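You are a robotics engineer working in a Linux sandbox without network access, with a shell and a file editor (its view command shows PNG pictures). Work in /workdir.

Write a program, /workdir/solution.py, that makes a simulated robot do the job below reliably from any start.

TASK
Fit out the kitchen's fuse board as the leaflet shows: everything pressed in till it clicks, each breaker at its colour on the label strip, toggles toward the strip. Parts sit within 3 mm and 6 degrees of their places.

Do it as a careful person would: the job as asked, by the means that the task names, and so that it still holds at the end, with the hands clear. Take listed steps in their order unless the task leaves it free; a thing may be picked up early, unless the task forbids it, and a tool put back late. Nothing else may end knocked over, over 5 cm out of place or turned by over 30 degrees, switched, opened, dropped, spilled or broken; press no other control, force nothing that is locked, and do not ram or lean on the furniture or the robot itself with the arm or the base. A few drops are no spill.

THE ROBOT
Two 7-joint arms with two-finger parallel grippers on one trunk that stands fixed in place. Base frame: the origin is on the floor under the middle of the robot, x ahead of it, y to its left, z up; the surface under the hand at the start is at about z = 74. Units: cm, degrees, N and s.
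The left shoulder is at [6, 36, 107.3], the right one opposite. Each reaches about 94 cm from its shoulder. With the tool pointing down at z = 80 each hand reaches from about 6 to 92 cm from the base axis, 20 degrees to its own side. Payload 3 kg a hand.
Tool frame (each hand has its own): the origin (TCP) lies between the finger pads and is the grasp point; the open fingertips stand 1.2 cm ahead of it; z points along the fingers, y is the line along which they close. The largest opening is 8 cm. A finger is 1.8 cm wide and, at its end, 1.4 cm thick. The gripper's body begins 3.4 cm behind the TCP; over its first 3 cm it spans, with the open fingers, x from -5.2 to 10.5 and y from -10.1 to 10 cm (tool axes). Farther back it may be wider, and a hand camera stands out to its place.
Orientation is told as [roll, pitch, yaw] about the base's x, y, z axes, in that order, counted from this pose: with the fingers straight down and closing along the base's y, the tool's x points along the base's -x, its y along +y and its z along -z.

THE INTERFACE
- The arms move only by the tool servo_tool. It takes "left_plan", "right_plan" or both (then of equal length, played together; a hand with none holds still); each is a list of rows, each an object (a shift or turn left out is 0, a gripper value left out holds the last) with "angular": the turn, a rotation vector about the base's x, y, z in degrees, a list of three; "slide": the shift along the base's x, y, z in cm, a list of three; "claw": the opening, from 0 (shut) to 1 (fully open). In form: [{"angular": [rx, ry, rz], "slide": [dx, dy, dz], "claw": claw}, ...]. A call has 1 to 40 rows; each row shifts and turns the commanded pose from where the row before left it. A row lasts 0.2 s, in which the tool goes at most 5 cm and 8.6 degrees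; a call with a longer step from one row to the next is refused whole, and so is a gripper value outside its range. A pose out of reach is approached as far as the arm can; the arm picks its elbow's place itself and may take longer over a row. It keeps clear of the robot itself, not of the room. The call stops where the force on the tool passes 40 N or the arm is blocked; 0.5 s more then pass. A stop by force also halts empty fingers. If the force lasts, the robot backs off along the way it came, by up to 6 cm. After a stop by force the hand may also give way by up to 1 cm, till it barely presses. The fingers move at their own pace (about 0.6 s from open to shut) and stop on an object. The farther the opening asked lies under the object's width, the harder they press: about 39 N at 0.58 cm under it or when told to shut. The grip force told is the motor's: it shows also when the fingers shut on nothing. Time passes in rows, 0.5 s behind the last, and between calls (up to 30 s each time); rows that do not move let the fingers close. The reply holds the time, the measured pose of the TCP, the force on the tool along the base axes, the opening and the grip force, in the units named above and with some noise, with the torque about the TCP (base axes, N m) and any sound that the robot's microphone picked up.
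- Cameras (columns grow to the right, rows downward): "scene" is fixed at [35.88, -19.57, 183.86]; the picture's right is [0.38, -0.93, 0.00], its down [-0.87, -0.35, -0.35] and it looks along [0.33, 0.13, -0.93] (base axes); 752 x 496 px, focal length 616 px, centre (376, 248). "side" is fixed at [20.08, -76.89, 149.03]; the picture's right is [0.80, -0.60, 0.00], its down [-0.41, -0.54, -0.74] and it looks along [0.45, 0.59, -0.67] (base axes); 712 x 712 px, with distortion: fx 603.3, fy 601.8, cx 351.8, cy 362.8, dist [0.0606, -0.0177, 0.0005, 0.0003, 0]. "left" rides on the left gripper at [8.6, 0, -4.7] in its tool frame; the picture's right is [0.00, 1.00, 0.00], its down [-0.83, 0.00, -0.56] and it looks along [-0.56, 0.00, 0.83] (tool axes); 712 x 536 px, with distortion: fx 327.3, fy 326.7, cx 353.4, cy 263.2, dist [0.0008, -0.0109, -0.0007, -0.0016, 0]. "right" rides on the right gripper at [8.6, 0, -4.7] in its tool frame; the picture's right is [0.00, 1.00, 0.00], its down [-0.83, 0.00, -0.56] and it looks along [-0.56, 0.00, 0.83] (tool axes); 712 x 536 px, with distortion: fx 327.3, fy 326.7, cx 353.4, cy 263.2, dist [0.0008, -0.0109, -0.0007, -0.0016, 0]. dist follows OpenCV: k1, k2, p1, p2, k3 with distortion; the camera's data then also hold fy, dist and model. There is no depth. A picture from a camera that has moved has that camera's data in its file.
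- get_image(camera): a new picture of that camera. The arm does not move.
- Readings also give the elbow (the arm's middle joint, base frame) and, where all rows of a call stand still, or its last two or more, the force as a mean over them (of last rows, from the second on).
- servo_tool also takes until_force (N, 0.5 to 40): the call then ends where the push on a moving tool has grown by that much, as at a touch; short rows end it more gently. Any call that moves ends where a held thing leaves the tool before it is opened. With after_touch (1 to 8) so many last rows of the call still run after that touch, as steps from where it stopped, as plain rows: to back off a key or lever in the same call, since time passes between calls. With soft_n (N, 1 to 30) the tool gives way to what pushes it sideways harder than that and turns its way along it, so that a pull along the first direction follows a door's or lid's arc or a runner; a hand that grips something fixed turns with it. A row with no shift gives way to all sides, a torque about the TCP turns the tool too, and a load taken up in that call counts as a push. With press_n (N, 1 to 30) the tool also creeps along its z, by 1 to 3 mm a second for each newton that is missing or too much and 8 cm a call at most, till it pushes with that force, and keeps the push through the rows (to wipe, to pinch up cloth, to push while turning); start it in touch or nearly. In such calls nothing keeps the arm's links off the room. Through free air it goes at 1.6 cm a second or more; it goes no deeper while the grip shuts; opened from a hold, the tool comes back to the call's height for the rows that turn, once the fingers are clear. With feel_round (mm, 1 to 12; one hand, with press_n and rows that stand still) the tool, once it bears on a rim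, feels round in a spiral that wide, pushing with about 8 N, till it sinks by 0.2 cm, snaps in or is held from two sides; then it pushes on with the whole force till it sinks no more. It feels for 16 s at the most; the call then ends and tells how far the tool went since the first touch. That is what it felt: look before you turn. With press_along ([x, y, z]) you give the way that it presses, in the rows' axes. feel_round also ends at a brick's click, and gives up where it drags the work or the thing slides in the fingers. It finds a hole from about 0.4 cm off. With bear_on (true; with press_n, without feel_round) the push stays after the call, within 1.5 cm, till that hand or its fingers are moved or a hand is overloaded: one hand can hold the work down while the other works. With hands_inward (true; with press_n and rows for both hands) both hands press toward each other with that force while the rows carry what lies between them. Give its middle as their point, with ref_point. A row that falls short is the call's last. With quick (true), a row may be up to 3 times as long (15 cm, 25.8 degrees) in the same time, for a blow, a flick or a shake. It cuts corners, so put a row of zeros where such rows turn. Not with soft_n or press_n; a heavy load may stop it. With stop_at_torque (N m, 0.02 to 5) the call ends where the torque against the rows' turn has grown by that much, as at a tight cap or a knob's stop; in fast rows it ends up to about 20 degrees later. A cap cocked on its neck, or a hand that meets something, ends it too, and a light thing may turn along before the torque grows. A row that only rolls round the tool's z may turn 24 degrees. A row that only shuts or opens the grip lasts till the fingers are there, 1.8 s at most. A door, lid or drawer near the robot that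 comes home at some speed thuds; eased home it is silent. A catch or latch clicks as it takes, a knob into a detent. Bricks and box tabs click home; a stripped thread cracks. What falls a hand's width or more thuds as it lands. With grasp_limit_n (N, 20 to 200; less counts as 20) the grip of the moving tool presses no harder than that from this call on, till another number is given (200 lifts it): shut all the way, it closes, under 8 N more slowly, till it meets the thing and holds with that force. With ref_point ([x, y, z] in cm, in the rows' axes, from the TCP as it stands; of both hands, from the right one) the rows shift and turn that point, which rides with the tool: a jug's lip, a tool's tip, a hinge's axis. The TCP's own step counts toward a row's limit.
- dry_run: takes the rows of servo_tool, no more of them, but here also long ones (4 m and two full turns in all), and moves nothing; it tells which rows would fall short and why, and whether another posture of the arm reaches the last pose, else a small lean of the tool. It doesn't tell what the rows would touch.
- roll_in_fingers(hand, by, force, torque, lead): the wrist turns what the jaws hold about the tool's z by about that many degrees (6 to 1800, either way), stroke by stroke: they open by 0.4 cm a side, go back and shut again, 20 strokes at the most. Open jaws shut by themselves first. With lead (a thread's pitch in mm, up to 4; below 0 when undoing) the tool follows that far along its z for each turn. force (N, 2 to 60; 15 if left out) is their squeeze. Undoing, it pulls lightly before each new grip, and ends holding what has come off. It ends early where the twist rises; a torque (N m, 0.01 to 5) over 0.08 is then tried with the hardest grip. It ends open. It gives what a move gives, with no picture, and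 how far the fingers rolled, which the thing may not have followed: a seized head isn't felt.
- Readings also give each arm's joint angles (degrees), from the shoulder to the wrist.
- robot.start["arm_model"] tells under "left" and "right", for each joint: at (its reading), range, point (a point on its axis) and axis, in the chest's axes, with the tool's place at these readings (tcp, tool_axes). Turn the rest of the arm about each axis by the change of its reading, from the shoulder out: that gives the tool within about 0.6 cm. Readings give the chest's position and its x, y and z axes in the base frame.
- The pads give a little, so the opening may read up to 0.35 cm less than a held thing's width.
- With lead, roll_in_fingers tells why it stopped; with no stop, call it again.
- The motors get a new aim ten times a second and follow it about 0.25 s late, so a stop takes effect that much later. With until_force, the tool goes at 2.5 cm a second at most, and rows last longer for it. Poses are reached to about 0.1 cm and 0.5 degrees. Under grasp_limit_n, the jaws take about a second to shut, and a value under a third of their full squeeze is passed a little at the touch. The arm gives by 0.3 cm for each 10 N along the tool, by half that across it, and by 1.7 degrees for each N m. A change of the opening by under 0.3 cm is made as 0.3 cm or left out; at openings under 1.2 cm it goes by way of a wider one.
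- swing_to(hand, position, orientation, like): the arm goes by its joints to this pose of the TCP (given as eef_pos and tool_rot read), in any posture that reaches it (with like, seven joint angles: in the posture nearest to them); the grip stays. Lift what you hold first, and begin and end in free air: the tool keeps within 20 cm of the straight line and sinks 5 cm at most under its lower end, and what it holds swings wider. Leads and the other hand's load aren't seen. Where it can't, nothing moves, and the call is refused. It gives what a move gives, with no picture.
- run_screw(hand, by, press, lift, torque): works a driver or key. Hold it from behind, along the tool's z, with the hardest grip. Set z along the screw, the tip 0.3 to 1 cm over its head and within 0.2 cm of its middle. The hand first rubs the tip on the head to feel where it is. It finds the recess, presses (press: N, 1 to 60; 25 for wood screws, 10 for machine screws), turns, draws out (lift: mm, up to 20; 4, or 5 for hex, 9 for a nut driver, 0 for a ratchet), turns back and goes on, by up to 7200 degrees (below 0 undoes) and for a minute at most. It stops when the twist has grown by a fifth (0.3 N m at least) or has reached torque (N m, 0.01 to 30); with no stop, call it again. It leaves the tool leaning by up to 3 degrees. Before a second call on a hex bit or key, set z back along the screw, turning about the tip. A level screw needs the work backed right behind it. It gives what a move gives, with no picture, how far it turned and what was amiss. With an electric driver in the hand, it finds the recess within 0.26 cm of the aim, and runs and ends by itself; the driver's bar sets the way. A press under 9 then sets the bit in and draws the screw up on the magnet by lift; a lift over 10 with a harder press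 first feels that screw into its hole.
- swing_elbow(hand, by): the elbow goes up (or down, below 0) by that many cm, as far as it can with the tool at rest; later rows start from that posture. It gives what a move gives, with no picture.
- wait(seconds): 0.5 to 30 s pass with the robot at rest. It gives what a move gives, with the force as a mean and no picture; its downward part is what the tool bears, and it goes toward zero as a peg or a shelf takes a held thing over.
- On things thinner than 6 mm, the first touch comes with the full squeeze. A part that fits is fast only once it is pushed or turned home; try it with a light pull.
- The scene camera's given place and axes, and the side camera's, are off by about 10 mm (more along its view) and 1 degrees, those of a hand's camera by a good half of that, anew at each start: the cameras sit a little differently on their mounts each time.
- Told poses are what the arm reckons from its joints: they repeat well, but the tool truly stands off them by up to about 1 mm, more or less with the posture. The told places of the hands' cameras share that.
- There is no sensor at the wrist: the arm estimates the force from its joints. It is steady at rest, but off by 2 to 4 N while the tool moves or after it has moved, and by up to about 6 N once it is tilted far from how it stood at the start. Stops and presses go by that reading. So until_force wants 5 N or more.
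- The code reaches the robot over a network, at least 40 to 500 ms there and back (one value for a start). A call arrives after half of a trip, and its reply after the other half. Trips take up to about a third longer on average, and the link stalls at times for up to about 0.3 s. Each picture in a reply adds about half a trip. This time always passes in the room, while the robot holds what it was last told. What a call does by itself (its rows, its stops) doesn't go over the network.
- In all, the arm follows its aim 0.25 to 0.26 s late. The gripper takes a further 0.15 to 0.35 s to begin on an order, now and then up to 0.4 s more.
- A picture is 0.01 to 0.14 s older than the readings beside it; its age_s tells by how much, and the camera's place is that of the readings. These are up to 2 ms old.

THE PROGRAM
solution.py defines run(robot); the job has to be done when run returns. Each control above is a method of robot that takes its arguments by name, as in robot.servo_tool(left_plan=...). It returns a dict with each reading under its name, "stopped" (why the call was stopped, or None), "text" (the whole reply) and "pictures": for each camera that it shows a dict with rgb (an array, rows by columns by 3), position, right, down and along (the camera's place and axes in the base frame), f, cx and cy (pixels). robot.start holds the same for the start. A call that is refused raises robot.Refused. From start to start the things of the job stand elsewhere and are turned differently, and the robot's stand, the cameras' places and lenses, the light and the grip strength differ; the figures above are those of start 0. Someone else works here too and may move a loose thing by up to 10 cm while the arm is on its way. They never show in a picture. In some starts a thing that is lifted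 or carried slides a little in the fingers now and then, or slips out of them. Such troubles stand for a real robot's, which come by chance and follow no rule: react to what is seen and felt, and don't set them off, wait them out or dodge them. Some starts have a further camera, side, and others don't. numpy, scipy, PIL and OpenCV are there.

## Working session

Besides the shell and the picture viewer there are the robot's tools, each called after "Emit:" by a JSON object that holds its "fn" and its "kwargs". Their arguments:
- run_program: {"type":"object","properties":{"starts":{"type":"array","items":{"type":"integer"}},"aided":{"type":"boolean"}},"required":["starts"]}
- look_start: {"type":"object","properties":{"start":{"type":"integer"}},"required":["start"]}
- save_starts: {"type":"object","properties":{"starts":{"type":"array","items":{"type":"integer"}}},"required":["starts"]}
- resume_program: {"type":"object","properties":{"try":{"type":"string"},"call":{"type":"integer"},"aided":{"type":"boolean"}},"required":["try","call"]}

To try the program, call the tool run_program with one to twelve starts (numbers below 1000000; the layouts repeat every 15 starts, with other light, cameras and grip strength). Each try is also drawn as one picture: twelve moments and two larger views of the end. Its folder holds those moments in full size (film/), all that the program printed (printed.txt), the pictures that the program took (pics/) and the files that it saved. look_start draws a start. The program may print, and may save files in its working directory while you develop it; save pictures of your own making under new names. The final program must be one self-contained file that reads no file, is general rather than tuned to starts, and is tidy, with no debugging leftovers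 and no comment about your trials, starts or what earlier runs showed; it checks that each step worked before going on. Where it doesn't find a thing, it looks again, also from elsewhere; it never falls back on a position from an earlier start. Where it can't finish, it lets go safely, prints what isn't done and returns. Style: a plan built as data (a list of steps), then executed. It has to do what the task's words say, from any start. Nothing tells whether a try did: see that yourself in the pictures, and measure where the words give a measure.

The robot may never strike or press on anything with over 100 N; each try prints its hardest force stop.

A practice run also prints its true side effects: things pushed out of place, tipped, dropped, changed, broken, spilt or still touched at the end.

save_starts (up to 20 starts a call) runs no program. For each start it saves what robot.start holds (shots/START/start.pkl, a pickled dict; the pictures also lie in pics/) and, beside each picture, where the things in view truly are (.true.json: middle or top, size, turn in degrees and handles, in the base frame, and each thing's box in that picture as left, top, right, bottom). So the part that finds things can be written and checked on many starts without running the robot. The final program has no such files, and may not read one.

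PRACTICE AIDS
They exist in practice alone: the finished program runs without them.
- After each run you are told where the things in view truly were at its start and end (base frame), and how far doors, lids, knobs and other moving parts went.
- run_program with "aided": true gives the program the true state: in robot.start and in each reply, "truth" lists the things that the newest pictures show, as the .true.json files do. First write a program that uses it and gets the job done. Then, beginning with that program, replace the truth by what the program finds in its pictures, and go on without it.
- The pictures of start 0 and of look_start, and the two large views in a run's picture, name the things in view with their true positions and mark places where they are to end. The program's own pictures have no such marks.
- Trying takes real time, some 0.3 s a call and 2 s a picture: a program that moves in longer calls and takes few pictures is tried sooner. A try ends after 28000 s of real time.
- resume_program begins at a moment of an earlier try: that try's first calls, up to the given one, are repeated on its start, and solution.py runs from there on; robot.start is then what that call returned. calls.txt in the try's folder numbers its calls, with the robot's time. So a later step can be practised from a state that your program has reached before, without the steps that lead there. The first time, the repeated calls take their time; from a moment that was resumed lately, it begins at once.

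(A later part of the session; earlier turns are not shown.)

```bash
cd /workdir; cat src/00* src/10* src/20*
```

```text
import itertools
from contextlib import suppress
from dataclasses import dataclass

import cv2
import numpy as np
from scipy import ndimage
from scipy.spatial.transform import Rotation

# ---------------------------------------------------------------- geometry

TABLE_Z = 74.0
UP = np.array([0.0, 0.0, 1.0])
CORNERS = np.array(list(itertools.product((-1.0, 1.0), repeat=3)))


def frame(shift=(0, 0, 0), turn=(0, 0, 0)):
    """A 4x4 pose (or a stack of them) from a shift and a rotation vector in degrees."""
    shift, turn = np.broadcast_arrays(np.asarray(shift, float), np.asarray(turn, float))
    pose = np.tile(np.eye(4), shift.shape[:-1] + (1, 1))
    pose[..., :3, :3] = Rotation.from_rotvec(np.radians(turn).reshape(-1, 3)).as_matrix().reshape(turn.shape + (3,))
    pose[..., :3, 3] = shift
    return pose


def flat(x, y, yaw=0.0, z=TABLE_Z):
    return frame((x, y, z), (0, 0, yaw))


def apply(pose, points):
    return np.asarray(points, float) @ pose[:3, :3].T + pose[:3, 3]


def nudged(pose, change, pivot=None):
    """The pose shifted by change[:3] and turned by change[3:] about a point, in base axes."""
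    pivot = pose[:3, 3] if pivot is None else pivot
    change = np.asarray(change, float)
    return frame(pivot + change[..., :3], change[..., 3:]) @ frame(-pivot) @ pose


def raised(pose, height):
    return frame(height * UP) @ pose


def turn_between(start, end):
    return np.degrees(Rotation.from_matrix(end[:3, :3] @ start[:3, :3].T).as_rotvec())


def yaw_of(pose):
    return np.degrees(np.arctan2(pose[1, 0] - pose[0, 1], pose[0, 0] + pose[1, 1]))


def unit(vectors):
    return vectors / np.maximum(np.linalg.norm(vectors, axis=-1, keepdims=True), 1e-9)


@dataclass
class Solids:
    """Oriented boxes; one marked round is the cylinder inside its box."""
    mid: np.ndarray
    axes: np.ndarray
    half: np.ndarray
    round: np.ndarray

    @staticmethod
    def of(spans, round_ones=False):
        """From rows of (x0, x1, y0, y1, z0, z1)."""
        spans = np.array(spans, float).reshape(-1, 3, 2)
        return Solids(spans.mean(2), np.tile(np.eye(3), (len(spans), 1, 1)),
                      abs(spans[..., 1] - spans[..., 0]) / 2, np.full(len(spans), round_ones))

    def __add__(self, other):
        return Solids(*(np.concatenate(pair) for pair in zip(vars(self).values(), vars(other).values())))

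    def __len__(self):
        return len(self.mid)

    def __getitem__(self, which):
        return Solids(*(values[which] for values in vars(self).values()))

    def at(self, poses):
        """The solids at a pose, or a copy of them at each of a stack of poses."""
        poses = poses.reshape(-1, 1, 4, 4)
        turns = poses[..., :3, :3]
        mid = (turns @ self.mid[..., None])[..., 0] + poses[..., :3, 3]
        return Solids(mid.reshape(-1, 3), (turns @ self.axes).reshape(-1, 3, 3),
                      np.tile(self.half, (len(poses), 1)), np.tile(self.round, len(poses)))

    def grown(self, margin):
        return Solids(self.mid, self.axes, np.maximum(self.half + margin, 1e-3), self.round)

    def corners(self):
        return (self.mid[:, None] + (CORNERS * self.half[:, None]) @ self.axes.transpose(0, 2, 1)).reshape(-1, 3)

    def contains(self, points):
        local = (points[None] - self.mid[:, None]) @ self.axes / self.half[:, None]
        outside_round = self.round[:, None] & (np.hypot(local[..., 0], local[..., 1]) > 1)
        return ((abs(local) < 1).all(2) & ~outside_round).any(0)

    def entry(self, origin, rays):
        """For each solid and ray, the multiple of the ray at which it enters (inf if it misses)."""
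        start = (origin - self.mid)[:, None] @ self.axes
        along = rays @ self.axes + 1e-9
        middle, spread = -start / along, self.half[:, None] / abs(along)
        near, far = (middle - spread).max(2), (middle + spread).min(2)
        for i in np.flatnonzero(self.round):
            p, d = start[i, 0, :2], along[i, :, :2]
            a, b = (d * d).sum(1), d @ p
            root = np.sqrt(np.maximum(b * b - a * (p @ p - self.half[i, 0] ** 2), 0))
            near[i], far[i] = np.maximum(near[i], (-b - root) / a), np.minimum(far[i], (root - b) / a)
        return np.where((near < far) & (far > 0), near, np.inf)

    def hides(self, origin, points):
        return (self.entry(origin, points - origin) < 1).any(0)

    def gaps(self, other, enough):
        """Each box's clearance from the other boxes by separating axes (below 0: overlap), at most `enough`."""
        extent = [(abs(s.axes) * s.half[:, None]).sum(2) for s in (self, other)]
        offset = other.mid[None] - self.mid[:, None]
        i, j = np.nonzero((abs(offset) < extent[0][:, None] + extent[1][None] + enough).all(2))
        a, b = self.axes[i].transpose(0, 2, 1), other.axes[j].transpose(0, 2, 1)
        lines = unit(np.concatenate([a, b, np.cross(a[:, :, None], b[:, None]).reshape(-1, 9, 3)], 1))
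        reach = sum((abs(lines @ s.axes[k]) * s.half[k][:, None]).sum(2) for s, k in ((self, i), (other, j)))
        apart = abs((lines * offset[i, j][:, None]).sum(2)) - reach
        gaps = np.full(len(self), float(enough))
        np.minimum.at(gaps, i, np.where(abs(lines).sum(2) > 0.5, apart, -np.inf).max(1))
        return gaps


NOTHING = Solids.of([])

# ------------------------------------------------------------------ shapes
# Every shape has x toward the back of the board, y to the left and z up, as it is when fitted.

MATERIALS = ("wood", "grey", "black", "red", "orange", "green", "blue", "purple", "brass")
PITCH = 1.8
RAIL_X, RIB_X, HOLE_X, STRIP_X = -3.5, 3.6, 8.2, -8.65
FLOOR, RIM = 1.55, 4.0


def line(start, end, facing=(0, 0, 0), count=None):
    """Outline samples, as rows of point, tangent and the side from which they may be seen."""
    start, end = np.array(start, float), np.array(end, float)
    count = count or round(np.clip(np.linalg.norm(end - start) / 0.2, 2, 10))
    points = start + (end - start) * (np.arange(count)[:, None] + 0.5) / count
    return np.stack(np.broadcast_arrays(points, unit(end - start), facing), 1)


def circle(centre, radius, facing=0, count=32):
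    angle = np.arange(count) * 2 * np.pi / count
    out = np.c_[np.cos(angle), np.sin(angle), np.zeros(count)]
    return np.stack([np.add(centre, radius * out), np.cross(UP, out), facing * out], 1)


def edges_of(mid, half):
    return [line(mid + a * half, mid + b * half)
            for a, b in itertools.combinations(CORNERS, 2) if (a != b).sum() == 1]


def skin_of(mid, half, is_round, spacing):
    """Surface samples, as rows of point and of normal times area."""
    rows = []
    for axis, side in itertools.product([2] if is_round else range(3), (-1, 1)):
        counts = np.maximum(1, np.round(2 * half / spacing)).astype(int)
        counts[axis] = 1
        grid = (2 * np.indices(counts).reshape(3, -1).T + 1) / counts - 1
        grid[:, axis] = side
        area = 4 * half.prod() / half[axis] / len(grid)
        rows += [(mid + g * half, side * area * np.eye(3)[axis])
                 for g in grid if not is_round or np.hypot(*g[:2]) < 1]
    if is_round:
        count = round(2 * np.pi * half[0] / spacing)
        rows += [(point, out * 4 * np.pi * half[0] * half[2] / count)
                 for point, _, out in circle(mid, half[0], 1, count)]
    return np.array(rows)


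class Shape:
    """Solids with a material each. The first solid is the one that the thing is told by."""

    def __init__(self, blocks, outline=None, marks=(), round_ones=False, spacing=0.75):
        self.solids = Solids.of([block[1:] for block in blocks], round_ones)
        self.materials = np.array([MATERIALS.index(block[0]) for block in blocks])
        corners = self.solids.corners()
        self.centre = (corners.min(0) + corners.max(0)) / 2
        each = list(zip(self.solids.mid, self.solids.half, self.solids.round))
        self.outline = np.concatenate([*(outline or [e for mid, half, _ in each for e in edges_of(mid, half)]), *marks])
        skins = [skin_of(*solid, np.minimum(spacing, 1.5 * np.median(solid[1]))) for solid in each]
        skins = [s[~self.solids.contains(s[:, 0] + 0.05 * unit(s[:, 1]))] for s in skins]
        self.skin = np.concatenate(skins)
        self.skin_materials = np.repeat(self.materials, [len(s) for s in skins])
        self.skin[self.skin_materials == MATERIALS.index("brass"), 1] *= (0.3, 0.3, 0)  # its top looks much like wood


def module_shape(colour, units):
    side = units * PITCH / 2 - 0.05
    blocks = [("grey" if colour == "white" else colour, -2.23, 2.23, -side, side, 4.62, 6.6),
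              ("grey", -4.07, 4.07, -side, side, 0.42, 4.62),
              ("grey", -4.07, -1.8, -side, side, 0, 0.42),
              ("grey", 1.8, 4.07, -side, side, 0, 0.42)]
    if colour != "white":
        blocks.append(("grey" if units > 1 else "black", -1.48, -0.74, 0.25 - side, side - 0.25, 6.6, 7.27))
    shape = Shape(blocks)
    shape.outline[:, 0, 2] = shape.outline[:, 0, 2].clip(0.13)  # its feet are rounded
    return shape


def bar_shape(colour):
    screws = [circle((0, 0.9 * i, 2.72), 0.24, count=8) for i in range(-3, 4)]
    return Shape([(colour, -0.69, 0.69, -3.47, 3.47, 0, 1.87), ("brass", -0.37, 0.37, -3.26, 3.26, 1.87, 2.5)],
                 marks=screws, spacing=(0.35, 0.8, 0.6))


def grommet_shape():
    outline = [circle(1.65 * UP, 1.48, -1, 48), circle(0.7 * UP, 1.47, 1, 48), circle(0.08 * UP, 0.95, 1),
               circle(1.76 * UP, 0.79, count=16)]
    return Shape([("black", -1.48, 1.48, -1.48, 1.48, 0.7, 1.65), ("black", -0.95, 0.95, -0.95, 0.95, 0, 0.7)],
                 outline, round_ones=True, spacing=0.45)


def board_shape():
    blocks = [("grey", -11, 11, -17, 17, 1.16, FLOOR),
              ("grey", -11, -8.36, -17, 17, FLOOR, RIM + 0.1),
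              ("grey", 10.75, 11, -17, 17, FLOOR, RIM),
              ("grey", RAIL_X - 1.75, RAIL_X + 1.75, -14.46, 14.46, FLOOR, 2.3)]
    outline = []
    for s in (-1, 1):
        blocks += [("grey", -11, 11, s * 16.75, s * 17, FLOOR, RIM),
                   ("grey", RAIL_X - 2.2, RAIL_X + 2.2, s * 14.46, s * 15.24, FLOOR, RIM + 0.05),
                   ("wood", -12.5, 12.5, s * 13, s * 16, 0, 1.16)]
        for height, facing in ((RIM, -s), (1.16, s)):
            outline += [line((s * 11, -17, height), (s * 11, 17, height), (facing, 0, 0), 42),
                        line((-11, s * 17, height), (11, s * 17, height), (0, facing, 0), 37)]
        outline += [line((RAIL_X + s * 1.71, -14, 2.3), (RAIL_X + s * 1.71, 14, 2.3), (-s, 0, 0), 35),
                    line((STRIP_X + s * 0.285, -14.4, RIM + 0.1), (STRIP_X + s * 0.285, 14.4, RIM + 0.1), count=32)]
    for y in (-10, 0, 10):
        blocks.append(("grey", RIB_X - 0.2, RIB_X + 0.2, y - 2, y + 2, FLOOR, 2.15))
        outline.append(circle((HOLE_X, y, FLOOR), 1.0, 1))
        outline += [line((RIB_X - 0.15, y + s * 2.02, 1.95), (RIB_X + 0.15, y + s * 2.02, 1.95), count=3) for s in (-1, 1)]
    shape = Shape(blocks, outline, spacing=3.0)
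    shape.outline[:, 0, 2] -= 0.06  # its edges are rounded
    return shape


def hand_at(tools, opening, closing_to=None):
    """The hand's solids at each tool pose. With closing_to, the fingers also fill their way to that opening."""
    hands = HAND.at(tools)
    closing_to = opening if closing_to is None else closing_to
    middle, travel = (np.broadcast_to(a, tools.shape[:-2]).ravel() for a in (opening + closing_to, opening - closing_to))
    hands.mid += hands.axes[..., 1] * np.outer(middle / 4, FINGER_SIDES).reshape(-1, 1)
    hands.half[:, 1] += np.outer(travel / 4, abs(FINGER_SIDES)).ravel()
    return hands


# In the tool frame: three pieces of each shut finger, then the body, its upper part, the camera and the wrist.
HAND = Solids.of([(-x, x, side * inner, side * outer, z0, z1) for x, inner, outer, z0, z1 in
                  ((0.9, 0, 1.4, -0.9, 1.2), (1.0, 0.8, 2.0, -2.1, -0.9), (1.05, 0.6, 2.7, -3.4, -2.1)) for side in (-1, 1)]
                 + [(-2.2, 2.2, -10.1, 10.1, -6.4, -3.4), (-3.2, 3.2, -10.3, 10.3, -10.5, -5.6),
                    (-5.2, 10.8, -1.7, 1.7, -10.5, -5.0), (-4.8, 4.8, -4.8, 4.8, -26, -10.5)])
FINGER_SIDES = np.sign(HAND.mid[:, 1])
MODULE_UNITS = {"red": 2, "black": 2, "purple": 1, "blue": 1, "orange": 1, "green": 1, "white": 1}
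SHAPES = {f"{colour} module": module_shape(colour, units) for colour, units in MODULE_UNITS.items()}
SHAPES.update({f"{colour} bar": bar_shape(colour) for colour in ("green", "blue")})
SHAPES["grommet"] = grommet_shape()
BOARD = board_shape()
# What looks unlike the rest of the tray: its label strip, its end stops and its holes.
BOARD_MARKINGS = (Solids.of([(-11, -8.36, -15, 15, RIM, RIM + 0.1)]
                            + [(RAIL_X - 2.2, RAIL_X + 2.2, s * 14.46, s * 15.24, FLOOR, RIM) for s in (-1, 1)])
                  + Solids.of([(HOLE_X - 1, HOLE_X + 1, y - 1, y + 1, 1.16, FLOOR) for y in (-10, 0, 10)], True)).grown(0.15)
LEAFLET = Shape([("grey", 0, 0.3, -20.2, 20.2, 0, 31.5)], spacing=2.0)
LEAFLET_FOOT = Solids.of([(0.5, 20, -20.2, 20.2, 0, 0.5)])
LEAFLET_LEAN = frame(turn=(0, 28, 0))
cat: 'src/00*': No such file or directory
```

```bash
cd /workdir; cat src/30* src/40*
```

```text
# ------------------------------------------------------------------ pictures

class View:
    """One picture with its camera; `own` are the solids of the hand that took it."""

    def __init__(self, camera, picture, own=NOTHING):
        self.camera, self.own = camera, own
        self.rgb = picture["rgb"]
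        self.smooth = cv2.GaussianBlur(self.rgb.astype(np.float32) / 255, (0, 0), 0.8)
        self.size = np.array(self.rgb.shape[1::-1])
        self.told = frame(picture["position"])
        self.told[:3, :3] = Rotation.from_matrix(np.array([picture[k] for k in ("right", "down", "along")]).T).as_matrix()
        self.pose = self.told
        self.focal = np.array([picture["f"], picture.get("fy", picture["f"])], float)
        self.centre = np.array([picture["cx"], picture["cy"]], float)
        self.distortion = np.array(picture.get("dist", np.zeros(5)), float)

    @property
    def eye(self):
        return self.pose[:3, 3]

    def correct(self, mount_error):
        self.pose = self.told @ frame(mount_error[:3], mount_error[3:])

    def project(self, points):
        local = (points - self.eye) @ self.pose[:3, :3]
        depth = np.maximum(local[..., 2], 1e-3)
        x, y = np.clip(local[..., 0] / depth, -1.6, 1.6), np.clip(local[..., 1] / depth, -1.6, 1.6)
        k1, k2, p1, p2, k3 = self.distortion
        r = x * x + y * y
        gain = 1 + r * (k1 + r * (k2 + r * k3)) + 2 * (p1 * y + p2 * x)
        return np.stack([x * gain + p2 * r, y * gain + p1 * r], -1) * self.focal + self.centre

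    def rays(self, pixels):
        lens = np.array([[self.focal[0], 0, self.centre[0]], [0, self.focal[1], self.centre[1]], [0, 0, 1]])
        plane = cv2.undistortPoints(np.asarray(pixels, float).reshape(-1, 1, 2), lens, self.distortion)[:, 0]
        return unit(np.c_[plane, np.ones(len(plane))] @ self.pose[:3, :3].T)

    def inside(self, pixels, border=0):
        return ((pixels >= border) & (pixels <= self.size - 1 - border)).all(-1)

    def sees(self, points, blockers=NOTHING):
        seen = self.inside(self.project(points), 4)
        seen[seen] = ~(self.own + blockers).hides(self.eye, points[seen])
        return seen

    def sample(self, pixels, image=None):
        """Interpolated values at a two-dimensional array of pixels."""
        return cv2.remap(self.smooth if image is None else image, pixels.astype(np.float32), None,
                         cv2.INTER_LINEAR, borderMode=cv2.BORDER_REPLICATE)

    def edges_near(self, shape, pose, blockers, reach):
        """Seeks each visible outline sample's edge within `reach` cm across the outline.

        Returns the samples' points, the pixels found, their normals and the edges' strengths."""
        points = apply(pose, shape.outline[:, 0])
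        tangents, facing = (shape.outline[:, k] @ pose[:3, :3].T for k in (1, 2))
        keep = (facing * (self.eye - points)).sum(1) >= 0
        keep[keep] = self.sees(points[keep], blockers + shape.solids.at(pose).grown(-0.04))
        keep &= np.linalg.norm(np.cross(tangents, unit(points - self.eye)), axis=1) > 0.35
        if not keep.any():
            return np.zeros((0, 3)), np.zeros((0, 2)), np.zeros((0, 2)), np.zeros(0)
        points = points[keep]
        pixels = self.project(points)
        along = unit(self.project(points + 0.01 * tangents[keep]) - pixels)
        across = along[:, ::-1] * (-1, 1)
        radius = np.clip(reach * self.focal[0] / np.linalg.norm(points - self.eye, axis=1), 2, 30)[:, None]
        steps = np.arange(-np.ceil(radius.max()) - 1.5, np.ceil(radius.max()) + 1.6, 0.5)
        track = pixels[:, None] + steps[:, None] * across[:, None]
        profile = sum(self.sample(track + k * along[:, None]) for k in (-1.5, 0, 1.5)) / 3
        slope = np.linalg.norm(profile[:, 4:] - profile[:, :-4], axis=2) / 2
        before, peak, after, steps = slope[:, :-2], slope[:, 1:-1], slope[:, 2:], steps[3:-3]
        merit = peak * (peak >= before) * (peak > after) * np.exp(-(steps / radius) ** 2) * (abs(steps) <= radius)
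        best = np.arange(len(points)), merit.argmax(1)
        bend = np.minimum(before[best] - 2 * peak[best] + after[best], -1e-9)
        shift = steps[best[1]] + np.clip(0.25 * (before[best] - after[best]) / bend, -0.5, 0.5)
        return points, pixels + shift[:, None] * across, across, peak[best] * (merit[best] > 0)


def solve(errors, values, spread, weights=1.0, tolerance=np.inf):
    """Robust Gauss-Newton steps for values that are expected within `spread` of zero."""
    for _ in range(3):
        error = errors(values)
        slopes = np.stack([(errors(values + 1e-3 * step) - error) * 1e3 for step in np.diag(spread)], 1)
        weighted = slopes.T * (weights / (1 + (error / tolerance) ** 2))
        values = values - spread * np.linalg.solve(weighted @ slopes + np.eye(len(values)),
                                                   weighted @ error + values / spread)
    return values


def fit_outline(shape, views, arrange, spread, reaches, blockers=NOTHING, values=None):
    """Adjusts values till the shape's outline lies on the pictures' edges.

    arrange(values) returns the shape's pose. Also returns the share of the outline that found its edge."""
    spread = np.array(spread, float)
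    values = np.zeros(len(spread)) if values is None else values
    for reach in reaches:
        pose = arrange(values)
        found = [view.edges_near(shape, pose, blockers, reach) for view in views]
        strength = np.concatenate([edges[3] for edges in found])
        if len(strength) < 8:
            return values, 0.0
        local = [apply(np.linalg.inv(pose), edges[0]) for edges in found]
        scale = np.concatenate([view.focal[0] / np.linalg.norm(edges[0] - view.eye, axis=1)
                                for view, edges in zip(views, found)])

        def errors(trial):
            moved = arrange(trial)
            return np.concatenate([((view.project(apply(moved, points)) - edges[1]) * edges[2]).sum(1)
                                   for view, points, edges in zip(views, local, found)])

        tolerance = np.maximum(0.5, reach * scale / 4)
        weights = np.clip(strength / 0.04, 0, 1) ** 2 / (2 * tolerance) ** 2
        values = solve(errors, values, spread, weights, tolerance)
    return values, float(np.mean((abs(errors(values)) < np.maximum(1.0, 0.06 * scale)) & (strength > 0.01)))


def ground_grid(x_range, y_range, z, cell):
    x, y = np.meshgrid(np.arange(*x_range, cell), np.arange(*y_range, cell), indexing="ij")
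    return np.stack([x, y, np.full(x.shape, z)], -1)


def match_board(view):
    """Where the pale tray with its rail and holes best matches a picture from afar, or None."""
    x, y, _ = ground_grid((-13.5, 13.6), (-19.5, 19.6), 0, 0.5).transpose(2, 0, 1)
    look = 1.0 * ((abs(x) < 11) & (abs(y) < 17)) - 0.3 * ((abs(x - RAIL_X) < 1.75) & (abs(y) < 15))
    look -= 1.5 * (np.hypot(x - HOLE_X, (y + 5) % 10 - 5) < 1.1) * (abs(y) < 12)
    look = ndimage.gaussian_filter(look, 1.0).astype(np.float32)
    pale = np.log(view.smooth + 0.02) @ np.float32([-0.5, 0, 1.5])
    best, pose = 0.6, None
    for yaw in range(-45, 46, 3):
        grid = apply(flat(70, 0, yaw), ground_grid((-60, 60), (-70, 70), 2.5, 0.5))
        score = cv2.matchTemplate(view.sample(view.project(grid), pale), look, cv2.TM_CCOEFF_NORMED)
        i, j = np.unravel_index(score.argmax(), score.shape)
        if score[i, j] > best:
            best, pose = score[i, j], flat(*grid[i + x.shape[0] // 2, j + x.shape[1] // 2, :2], yaw)
    return pose


def sight_board(view, guess, within):
    """The board's pose as this one picture has it, sought up to `within` cm from a guess, or None."""
    if view.sees(apply(guess, BOARD.outline[:, 0])).mean() < 0.5:
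        return None
    steps = 1.2 * np.arange(-round(within / 1.2), round(within / 1.2) + 1)
    for shift in sorted(itertools.product(steps, steps, [0]), key=np.linalg.norm):
        start = frame(shift) @ guess
        values, share = fit_outline(BOARD, [view], lambda v: nudged(start, v), [1.0] * 6,
                                    (1.0, 0.8, 0.6, 0.45, 0.3, 0.2, 0.15, 0.15))
        if share > 0.85:
            return nudged(start, values)
    return None


def calibrate(sightings):
    """The board's pose and each camera's mounting error that explain pairs of (view, board as seen)."""
    board = flat(*np.median([(*pose[:2, 3], yaw_of(pose)) for _, pose in sightings], axis=0))
    cameras = sorted({view.camera for view, _ in sightings})
    marks = np.array([(x, y, FLOOR) for x in (-8, 8) for y in (-10, 10)])

    def errors(values):
        points, mounts = apply(nudged(board, (*values[:2], 0, 0, 0, values[2])), marks), values[3:].reshape(-1, 2, 3)
        return np.ravel([apply(np.linalg.inv(view.told @ frame(*mounts[cameras.index(view.camera)])), points)
                         - apply(np.linalg.inv(view.pose) @ pose, marks) for view, pose in sightings]) / 0.1

    spread = np.array([3, 3, 3] + [0.6] * 6 * len(cameras), float)
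    values = solve(errors, np.zeros(len(spread)), spread)
    values = solve(errors, values, spread, tolerance=1.5)
    return nudged(board, (*values[:2], 0, 0, 0, values[2])), dict(zip(cameras, values[3:].reshape(-1, 6)))

# ------------------------------------------------------------ finding things

# Material, then mean and spread of (redness, yellowness, lightness) as logarithms relative to the tray's floor.
COLOURS = (("grey", (0.06, 0.09, -0.7), (0.04, 0.05, 0.2)), ("grey", (0, -0.01, -0.2), (0.025, 0.04, 0.25)),
           ("black", (0.06, 0.07, -1.5), (0.06, 0.08, 0.25)), ("black", (0, -0.03, -1.1), (0.03, 0.04, 0.2)),
           ("red", (0.85, 0.5, -0.35), (0.2, 0.13, 0.3)), ("orange", (0.5, 0.95, -0.3), (0.08, 0.22, 0.3)),
           ("green", (-0.5, 0.2, -0.8), (0.18, 0.14, 0.35)), ("blue", (-0.22, -0.52, -0.8), (0.1, 0.18, 0.35)),
           ("purple", (0.3, -0.38, -0.55), (0.08, 0.1, 0.35)), ("brass", (0.1, 0.8, -0.7), (0.2, 0.25, 0.4)))
RESTS = frame(turn=[(0, 0, 0), (90, 0, 0), (-90, 0, 0), (0, 90, 0), (0, -90, 0), (180, 0, 0)])
HALF_TURN = frame(turn=(0, 0, 180))


@dataclass(eq=False)
class Part:
    kind: str
    pose: np.ndarray
    quality: float = 1.0

    @property
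    def shape(self):
        return SHAPES[self.kind]

    @property
    def solids(self):
        return self.shape.solids.at(self.pose)

    @property
    def centre(self):
        return apply(self.pose, self.shape.centre)

    @property
    def has_toggle(self):
        return self.kind.endswith("module") and self.kind != "white module"

    @property
    def standing(self):
        """Upright on the table."""
        return self.pose[2, 2] > 0.995 and abs(self.pose[2, 3] - TABLE_Z) < 0.25


def solids_of(parts):
    return sum((part.solids for part in parts), NOTHING)


def hues(rgb, white):
    red, green, blue = np.moveaxis(np.log(rgb / white + 0.03), -1, 0)
    return np.stack([red - green, (red + green) / 2 - blue, np.maximum(np.maximum(red, green), blue)], -1)


def learn_palette(views, board):
    """One camera's colours of the tray's floor and of the table around it."""
    def typical(local):
        points = apply(board, local.reshape(-1, 3))
        seen = [view.project(points)[view.sees(points, BOARD.solids.at(board))] for view in views]
        return np.median(np.concatenate([view.sample(pixels[None])[0] for view, pixels in zip(views, seen) if len(pixels)]), 0)

    return typical(ground_grid((0, 7), (-14, 14), FLOOR + 0.05, 0.5)), typical(ground_grid((-17, 15), (-45, 45), 0, 1.0))


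def material_chances(rgb, palette):
    """For each material, how likely each colour is to be of it."""
    white, table = palette
    colour = hues(rgb, white).astype(np.float32)
    chances = np.zeros((len(MATERIALS),) + colour.shape[:-1], np.float32)
    for name, mean, spread in COLOURS + (("wood", hues(table, white) + (0.01, 0.02, -0.1), (0.04, 0.06, 0.28)),):
        distance = (((colour - np.float32(mean)) / np.float32(spread)) ** 2) @ np.ones(3, np.float32)
        chances[MATERIALS.index(name)] += (1 + distance / 6) ** -4.5 / np.prod(spread)
    return chances / (chances.sum(0) + 0.2)


class Evidence:
    """A picture's materials through an ideal lens, and what the things found so far explain of them."""

    def __init__(self, view, palette):
        self.view, self.eye = view, view.eye
        self.width, self.height = view.size // 2
        lens = np.diag([*view.focal / 2, 1])
        lens[:2, 2] = view.centre / 2
        self.focal = lens[0, 0]
        self.matrix = lens @ np.linalg.inv(view.pose)[:3]
        v, u = np.indices((self.height, self.width))
        self.rays = (np.stack([u, v, np.ones_like(u)], -1) @ np.linalg.inv(self.matrix[:, :3]).T).astype(np.float32)
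        self.chances = material_chances(view.sample(view.project(self.eye + self.rays)), palette)
        self.explained = self.chances[0].copy()
        self.depth = np.full(u.shape, 1e3, np.float32)
        self.depth[[0, -1]] = self.depth[:, [0, -1]] = 0
        self.explain(view.own)

    def explain(self, solids, materials=None):
        """Draws known solids in. Without materials, they account for whatever is seen there."""
        for i in range(len(solids.mid)):
            corners = solids[[i]].corners() @ self.matrix[:, :3].T + self.matrix[:, 3]
            if corners[:, 2].max() < 1:
                continue
            pixels = corners[:, :2] / np.maximum(corners[:, 2:], 0.01)
            (u0, v0), (u1, v1) = np.clip([pixels.min(0), pixels.max(0) + 2], 0, 1e4).astype(int)
            patch = np.s_[v0:v1, u0:u1]
            depth = solids[[i]].entry(self.eye, self.rays[patch].reshape(-1, 3)).reshape(self.depth[patch].shape)
            nearer = depth < self.depth[patch]
            self.depth[patch][nearer] = depth[nearer]
            self.explained[patch][nearer] = 1 if materials is None else self.chances[materials[i]][patch][nearer]

    def locate(self, projected):
        """Flat pixel indices of points given as (u * depth, v * depth, depth), and whether they show."""
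        depth = np.maximum(projected[2], 0.01)
        u = np.clip(projected[0] / depth + 0.5, 0, self.width - 1).astype(np.int32)
        v = np.clip(projected[1] / depth + 0.5, 0, self.height - 1).astype(np.int32)
        index = v * self.width + u
        return index, (depth < self.depth.take(index) + 0.3) & (depth > 1)

    def gain(self, index, materials):
        return self.chances.take(index + materials * self.depth.size) - self.explained.take(index)

    def weigh(self, points):
        """Flat pixel indices of points, and how much this picture counts there."""
        projected = np.float32(self.matrix[:, :3]) @ np.float32(points.T) + np.float32(self.matrix[:, 3:])
        index, shows = self.locate(projected)
        return index, shows * np.minimum(1, self.focal / np.maximum(projected[2], 1) / 6) ** 2


def agreement(shape, poses, evidence, every=1):
    """For each pose, how much better the pictures are explained with the shape there (-1 to 1)."""
    points, normals = np.float32(shape.skin[::every].transpose(1, 2, 0))
    total, area = 0.0, 1e-3
    for seen in evidence:
        matrices = np.float32(seen.matrix @ poses).transpose(1, 0, 2)
        index, shows = seen.locate(matrices[..., :3] @ points + matrices[..., 3:])
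        toward = np.einsum("nij,ni->nj", poses[:, :3, :3], seen.eye - poses[:, :3, 3]) - shape.centre
        weight = min(1, seen.focal / np.linalg.norm(toward[0]) / 6) ** 2
        facing = np.maximum(np.float32(weight * unit(toward)) @ normals, 0)
        total = total + (facing * shows * seen.gain(index, shape.skin_materials[::every])).sum(1)
        area = area + 0.2 * facing.sum(1) + 0.8 * (facing * shows).sum(1)
    return total / area


def votes(evidence, points, value):
    """The pictures' weighted mean of value(picture, pixel indices) at each of a grid of points."""
    total, weights = 0.0, 0.15
    for seen in evidence:
        index, weight = seen.weigh(points.reshape(-1, 3))
        total, weights = total + weight * value(seen, index), weights + weight
    return (total / weights).reshape(points.shape[:-1])


def on_table(shape, poses):
    """The poses lowered or raised till the shape rests on the table."""
    lying = abs(poses[:, 2, :3]) * shape.solids.half[:, None]
    drop = np.where(shape.solids.round[:, None], np.hypot(lying[..., 0], lying[..., 1]) + lying[..., 2], lying.sum(2))
    rested = poses.copy()
    rested[:, 2, 3] = TABLE_Z - (shape.solids.mid @ poses[:, 2, :3].T - drop).min(0)
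    return rested


def climb(shape, poses, evidence, spread, rng, rounds=6, keep=20):
    """Random hill climbing from the best of many poses; returns the poses reached, best first."""
    merit = agreement(shape, poses, evidence, 2)
    poses = poses[np.argsort(-merit)[:keep]]
    for size in np.geomspace(1, 0.2, rounds):
        changes = rng.normal(size=(len(poses), 24, 6)) * spread * size * (np.arange(24) > 0)[:, None]
        trials = nudged(poses[:, None], changes, (poses[:, :3, :3] @ shape.centre + poses[:, :3, 3])[:, None])
        merit = agreement(shape, trials.reshape(-1, 4, 4), evidence).reshape(len(poses), -1)
        poses = trials[np.arange(len(poses)), merit.argmax(1)][np.argsort(-merit.max(1))][:max(4, len(poses) * 3 // 4)]
    return poses


def refine(shape, pose, views, blockers, spread, reaches=(0.5, 0.3, 0.2, 0.15)):
    """The pose fitted to the pictures' edges, and the share of the outline that was found."""
    pivot = apply(pose, shape.centre)
    values, share = fit_outline(shape, views, lambda v: nudged(pose, v, pivot), np.maximum(spread, 1e-4), reaches, blockers)
    return nudged(pose, values, pivot), share


def find_table(evidence, board):
    """A grid over the table around the board, and each point's distance from the table's edge."""
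    x, y = board[:2, 3]
    grid = ground_grid((x - 35, x + 28), (y - 64, y + 64), TABLE_Z, 0.5)
    wood = votes(evidence, grid, lambda seen, index: seen.chances[0].take(index)) > 0.5
    cells = np.argwhere(ndimage.binary_opening(wood, np.ones((9, 9))))[:, ::-1]
    top = cv2.fillConvexPoly(np.zeros(wood.shape, np.uint8), cv2.convexHull(cells.astype(np.int32)), 1)
    return grid, 0.5 * ndimage.distance_transform_edt(top)


def find_leaflet(evidence, board, rng):
    """The solids of the leaflet that leans behind the board, and of its foot."""
    changes = rng.uniform((8, -30, 0, 0, 0, -40), (35, 30, 0, 0, 0, 40), (4000, 6))
    pose = climb(LEAFLET, nudged(board, changes) @ LEAFLET_LEAN, evidence, (2, 2, 0, 0, 0, 4), rng)[0]
    pose, _ = refine(LEAFLET, pose, [seen.view for seen in evidence], NOTHING, (1, 1, 0.1, 0.5, 0.5, 2), (2, 1.5, 1, 0.6, 0.4))
    if agreement(LEAFLET, pose[None], evidence)[0] < 0.3:
        return NOTHING
    return LEAFLET.solids.at(pose) + LEAFLET_FOOT.at(flat(*pose[:2, 3], yaw_of(pose)))


def toggle_lead(part, views, blockers):
    """Above 0 if a module's toggle looks to be where its pose has it, below 0 if at the other end."""
    toggle, merits = part.shape.solids[-1], []
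    marks = toggle.mid + np.outer(np.linspace(-0.6, 0.6, 5), toggle.half * (0, 1, 0))
    dark = MATERIALS[part.shape.materials[-1]] == "black"
    clear = [view for view in views
             if view.sees(apply(part.pose, np.r_[marks, marks * (-1, 1, 1)]), blockers + part.solids[:2]).all()]
    for pose in (part.pose, part.pose @ HALF_TURN):
        edges = [view.edges_near(part.shape, pose, blockers, 0.1) for view in views]
        strength = np.concatenate([found[3][apply(np.linalg.inv(pose), found[0])[:, 2] > 6.65] for found in edges])
        shade = sum(np.log(view.sample(view.project(apply(pose, marks))[None]).mean() + 0.03) for view in clear)
        merits.append(np.minimum(strength / 0.03, 1).sum() / (len(strength) + 5) - 0.1 * dark * shade)
    return merits[0] - merits[1]


def settle(part, evidence, blockers, spread):
    """The part fitted to the edges, turned the way round that the pictures show, and rated."""
    views = [seen.view for seen in evidence]
    if not views:
        return Part(part.kind, part.pose, 0.0)
    pose, _ = refine(part.shape, part.pose, views, blockers, spread)
    reverse = toggle_lead(Part(part.kind, pose), views, blockers) < 0 if part.has_toggle else pose[0, 0] < 0
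    pose, share = refine(part.shape, pose @ HALF_TURN if reverse else pose, views, blockers, spread, (0.2, 0.15))
    return Part(part.kind, pose, share * agreement(part.shape, pose[None], evidence)[0])


def best_views(evidence, point, count=5):
    worth = [seen.weigh(point + 1.5 * CORNERS)[1].mean() for seen in evidence]
    return [evidence[i] for i in np.argsort(worth)[::-1][:count] if worth[i] > 0]


def find_part(kind, evidence, table, blockers, rng, standing):
    """The best match for a part of this kind: one standing on the table, or else one lying anyhow."""
    shape, (grid, margin) = SHAPES[kind], table
    key = shape.solids.mid[0]
    points = grid + np.reshape([key[2]] if standing else np.arange(0.8, 11, 1.0), (-1, 1, 1, 1)) * UP
    heat = votes(evidence, points, lambda seen, index: seen.gain(index, shape.materials[0]))
    heat = (ndimage.gaussian_filter(heat, (0, 1, 1)) - ndimage.gaussian_filter(heat.clip(0), (0, 8, 8))) * (margin > 0)
    found = []
    for _ in range(3):
        peak = points.reshape(-1, 3)[heat.argmax()]
        if heat.max() < 0.05:
            break
        heat[np.linalg.norm(points - peak, axis=-1) < 4] = 0
        count = 800 if standing else 6000
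        poses = frame(turn=rng.uniform(-180, 180, (count, 1)) * UP)
        if not standing:
            leans = rng.normal(size=(count, 3)) * rng.choice((0, 25), (count, 1))
            poses = frame(turn=leans) @ poses @ RESTS[rng.integers(len(RESTS), size=count)]
        poses[:, :3, 3] = peak + rng.normal(size=(count, 3)) * 0.7 - poses[:, :3, :3] @ key
        spread = np.array((0.6, 0.6, 0, 0, 0, 10) if standing else (0.6, 0.6, 0.6, 10, 10, 10))
        near = best_views(evidence, peak)
        poses = climb(shape, on_table(shape, poses) if standing else poses, near, spread, rng,
                      *((5, 8) if standing else (10, 40)))
        found.append(settle(Part(kind, poses[0]), near, blockers, spread / 2))
    return max(found, key=lambda part: part.quality, default=Part(kind, np.eye(4), 0.0))



def read_strip(evidence, board):
    """The colours on the label strip from left to right, each with the middle of its place; [] if unreadable."""
    places = PITCH * (7.5 - np.arange(16))
    points = apply(board, [[(STRIP_X, y + shift, RIM + 0.1) for shift in (-0.4, 0, 0.4)] for y in places])
    colours = list(MODULE_UNITS)
    chances = [votes(evidence, points, lambda seen, index: seen.chances[material].take(index)).mean(1)
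               for material in (SHAPES[f"{colour} module"].materials[0] for colour in colours)]
    seen, labels = [colours[i] for i in np.argmax(chances, 0)], []
    while seen:
        colour, units, first = seen[0], MODULE_UNITS[seen[0]], 16 - len(seen)
        if seen[:units] != [colour] * units:
            return []
        labels.append((colour, places[first:first + units].mean()))
        seen = seen[units:]
    return labels
```

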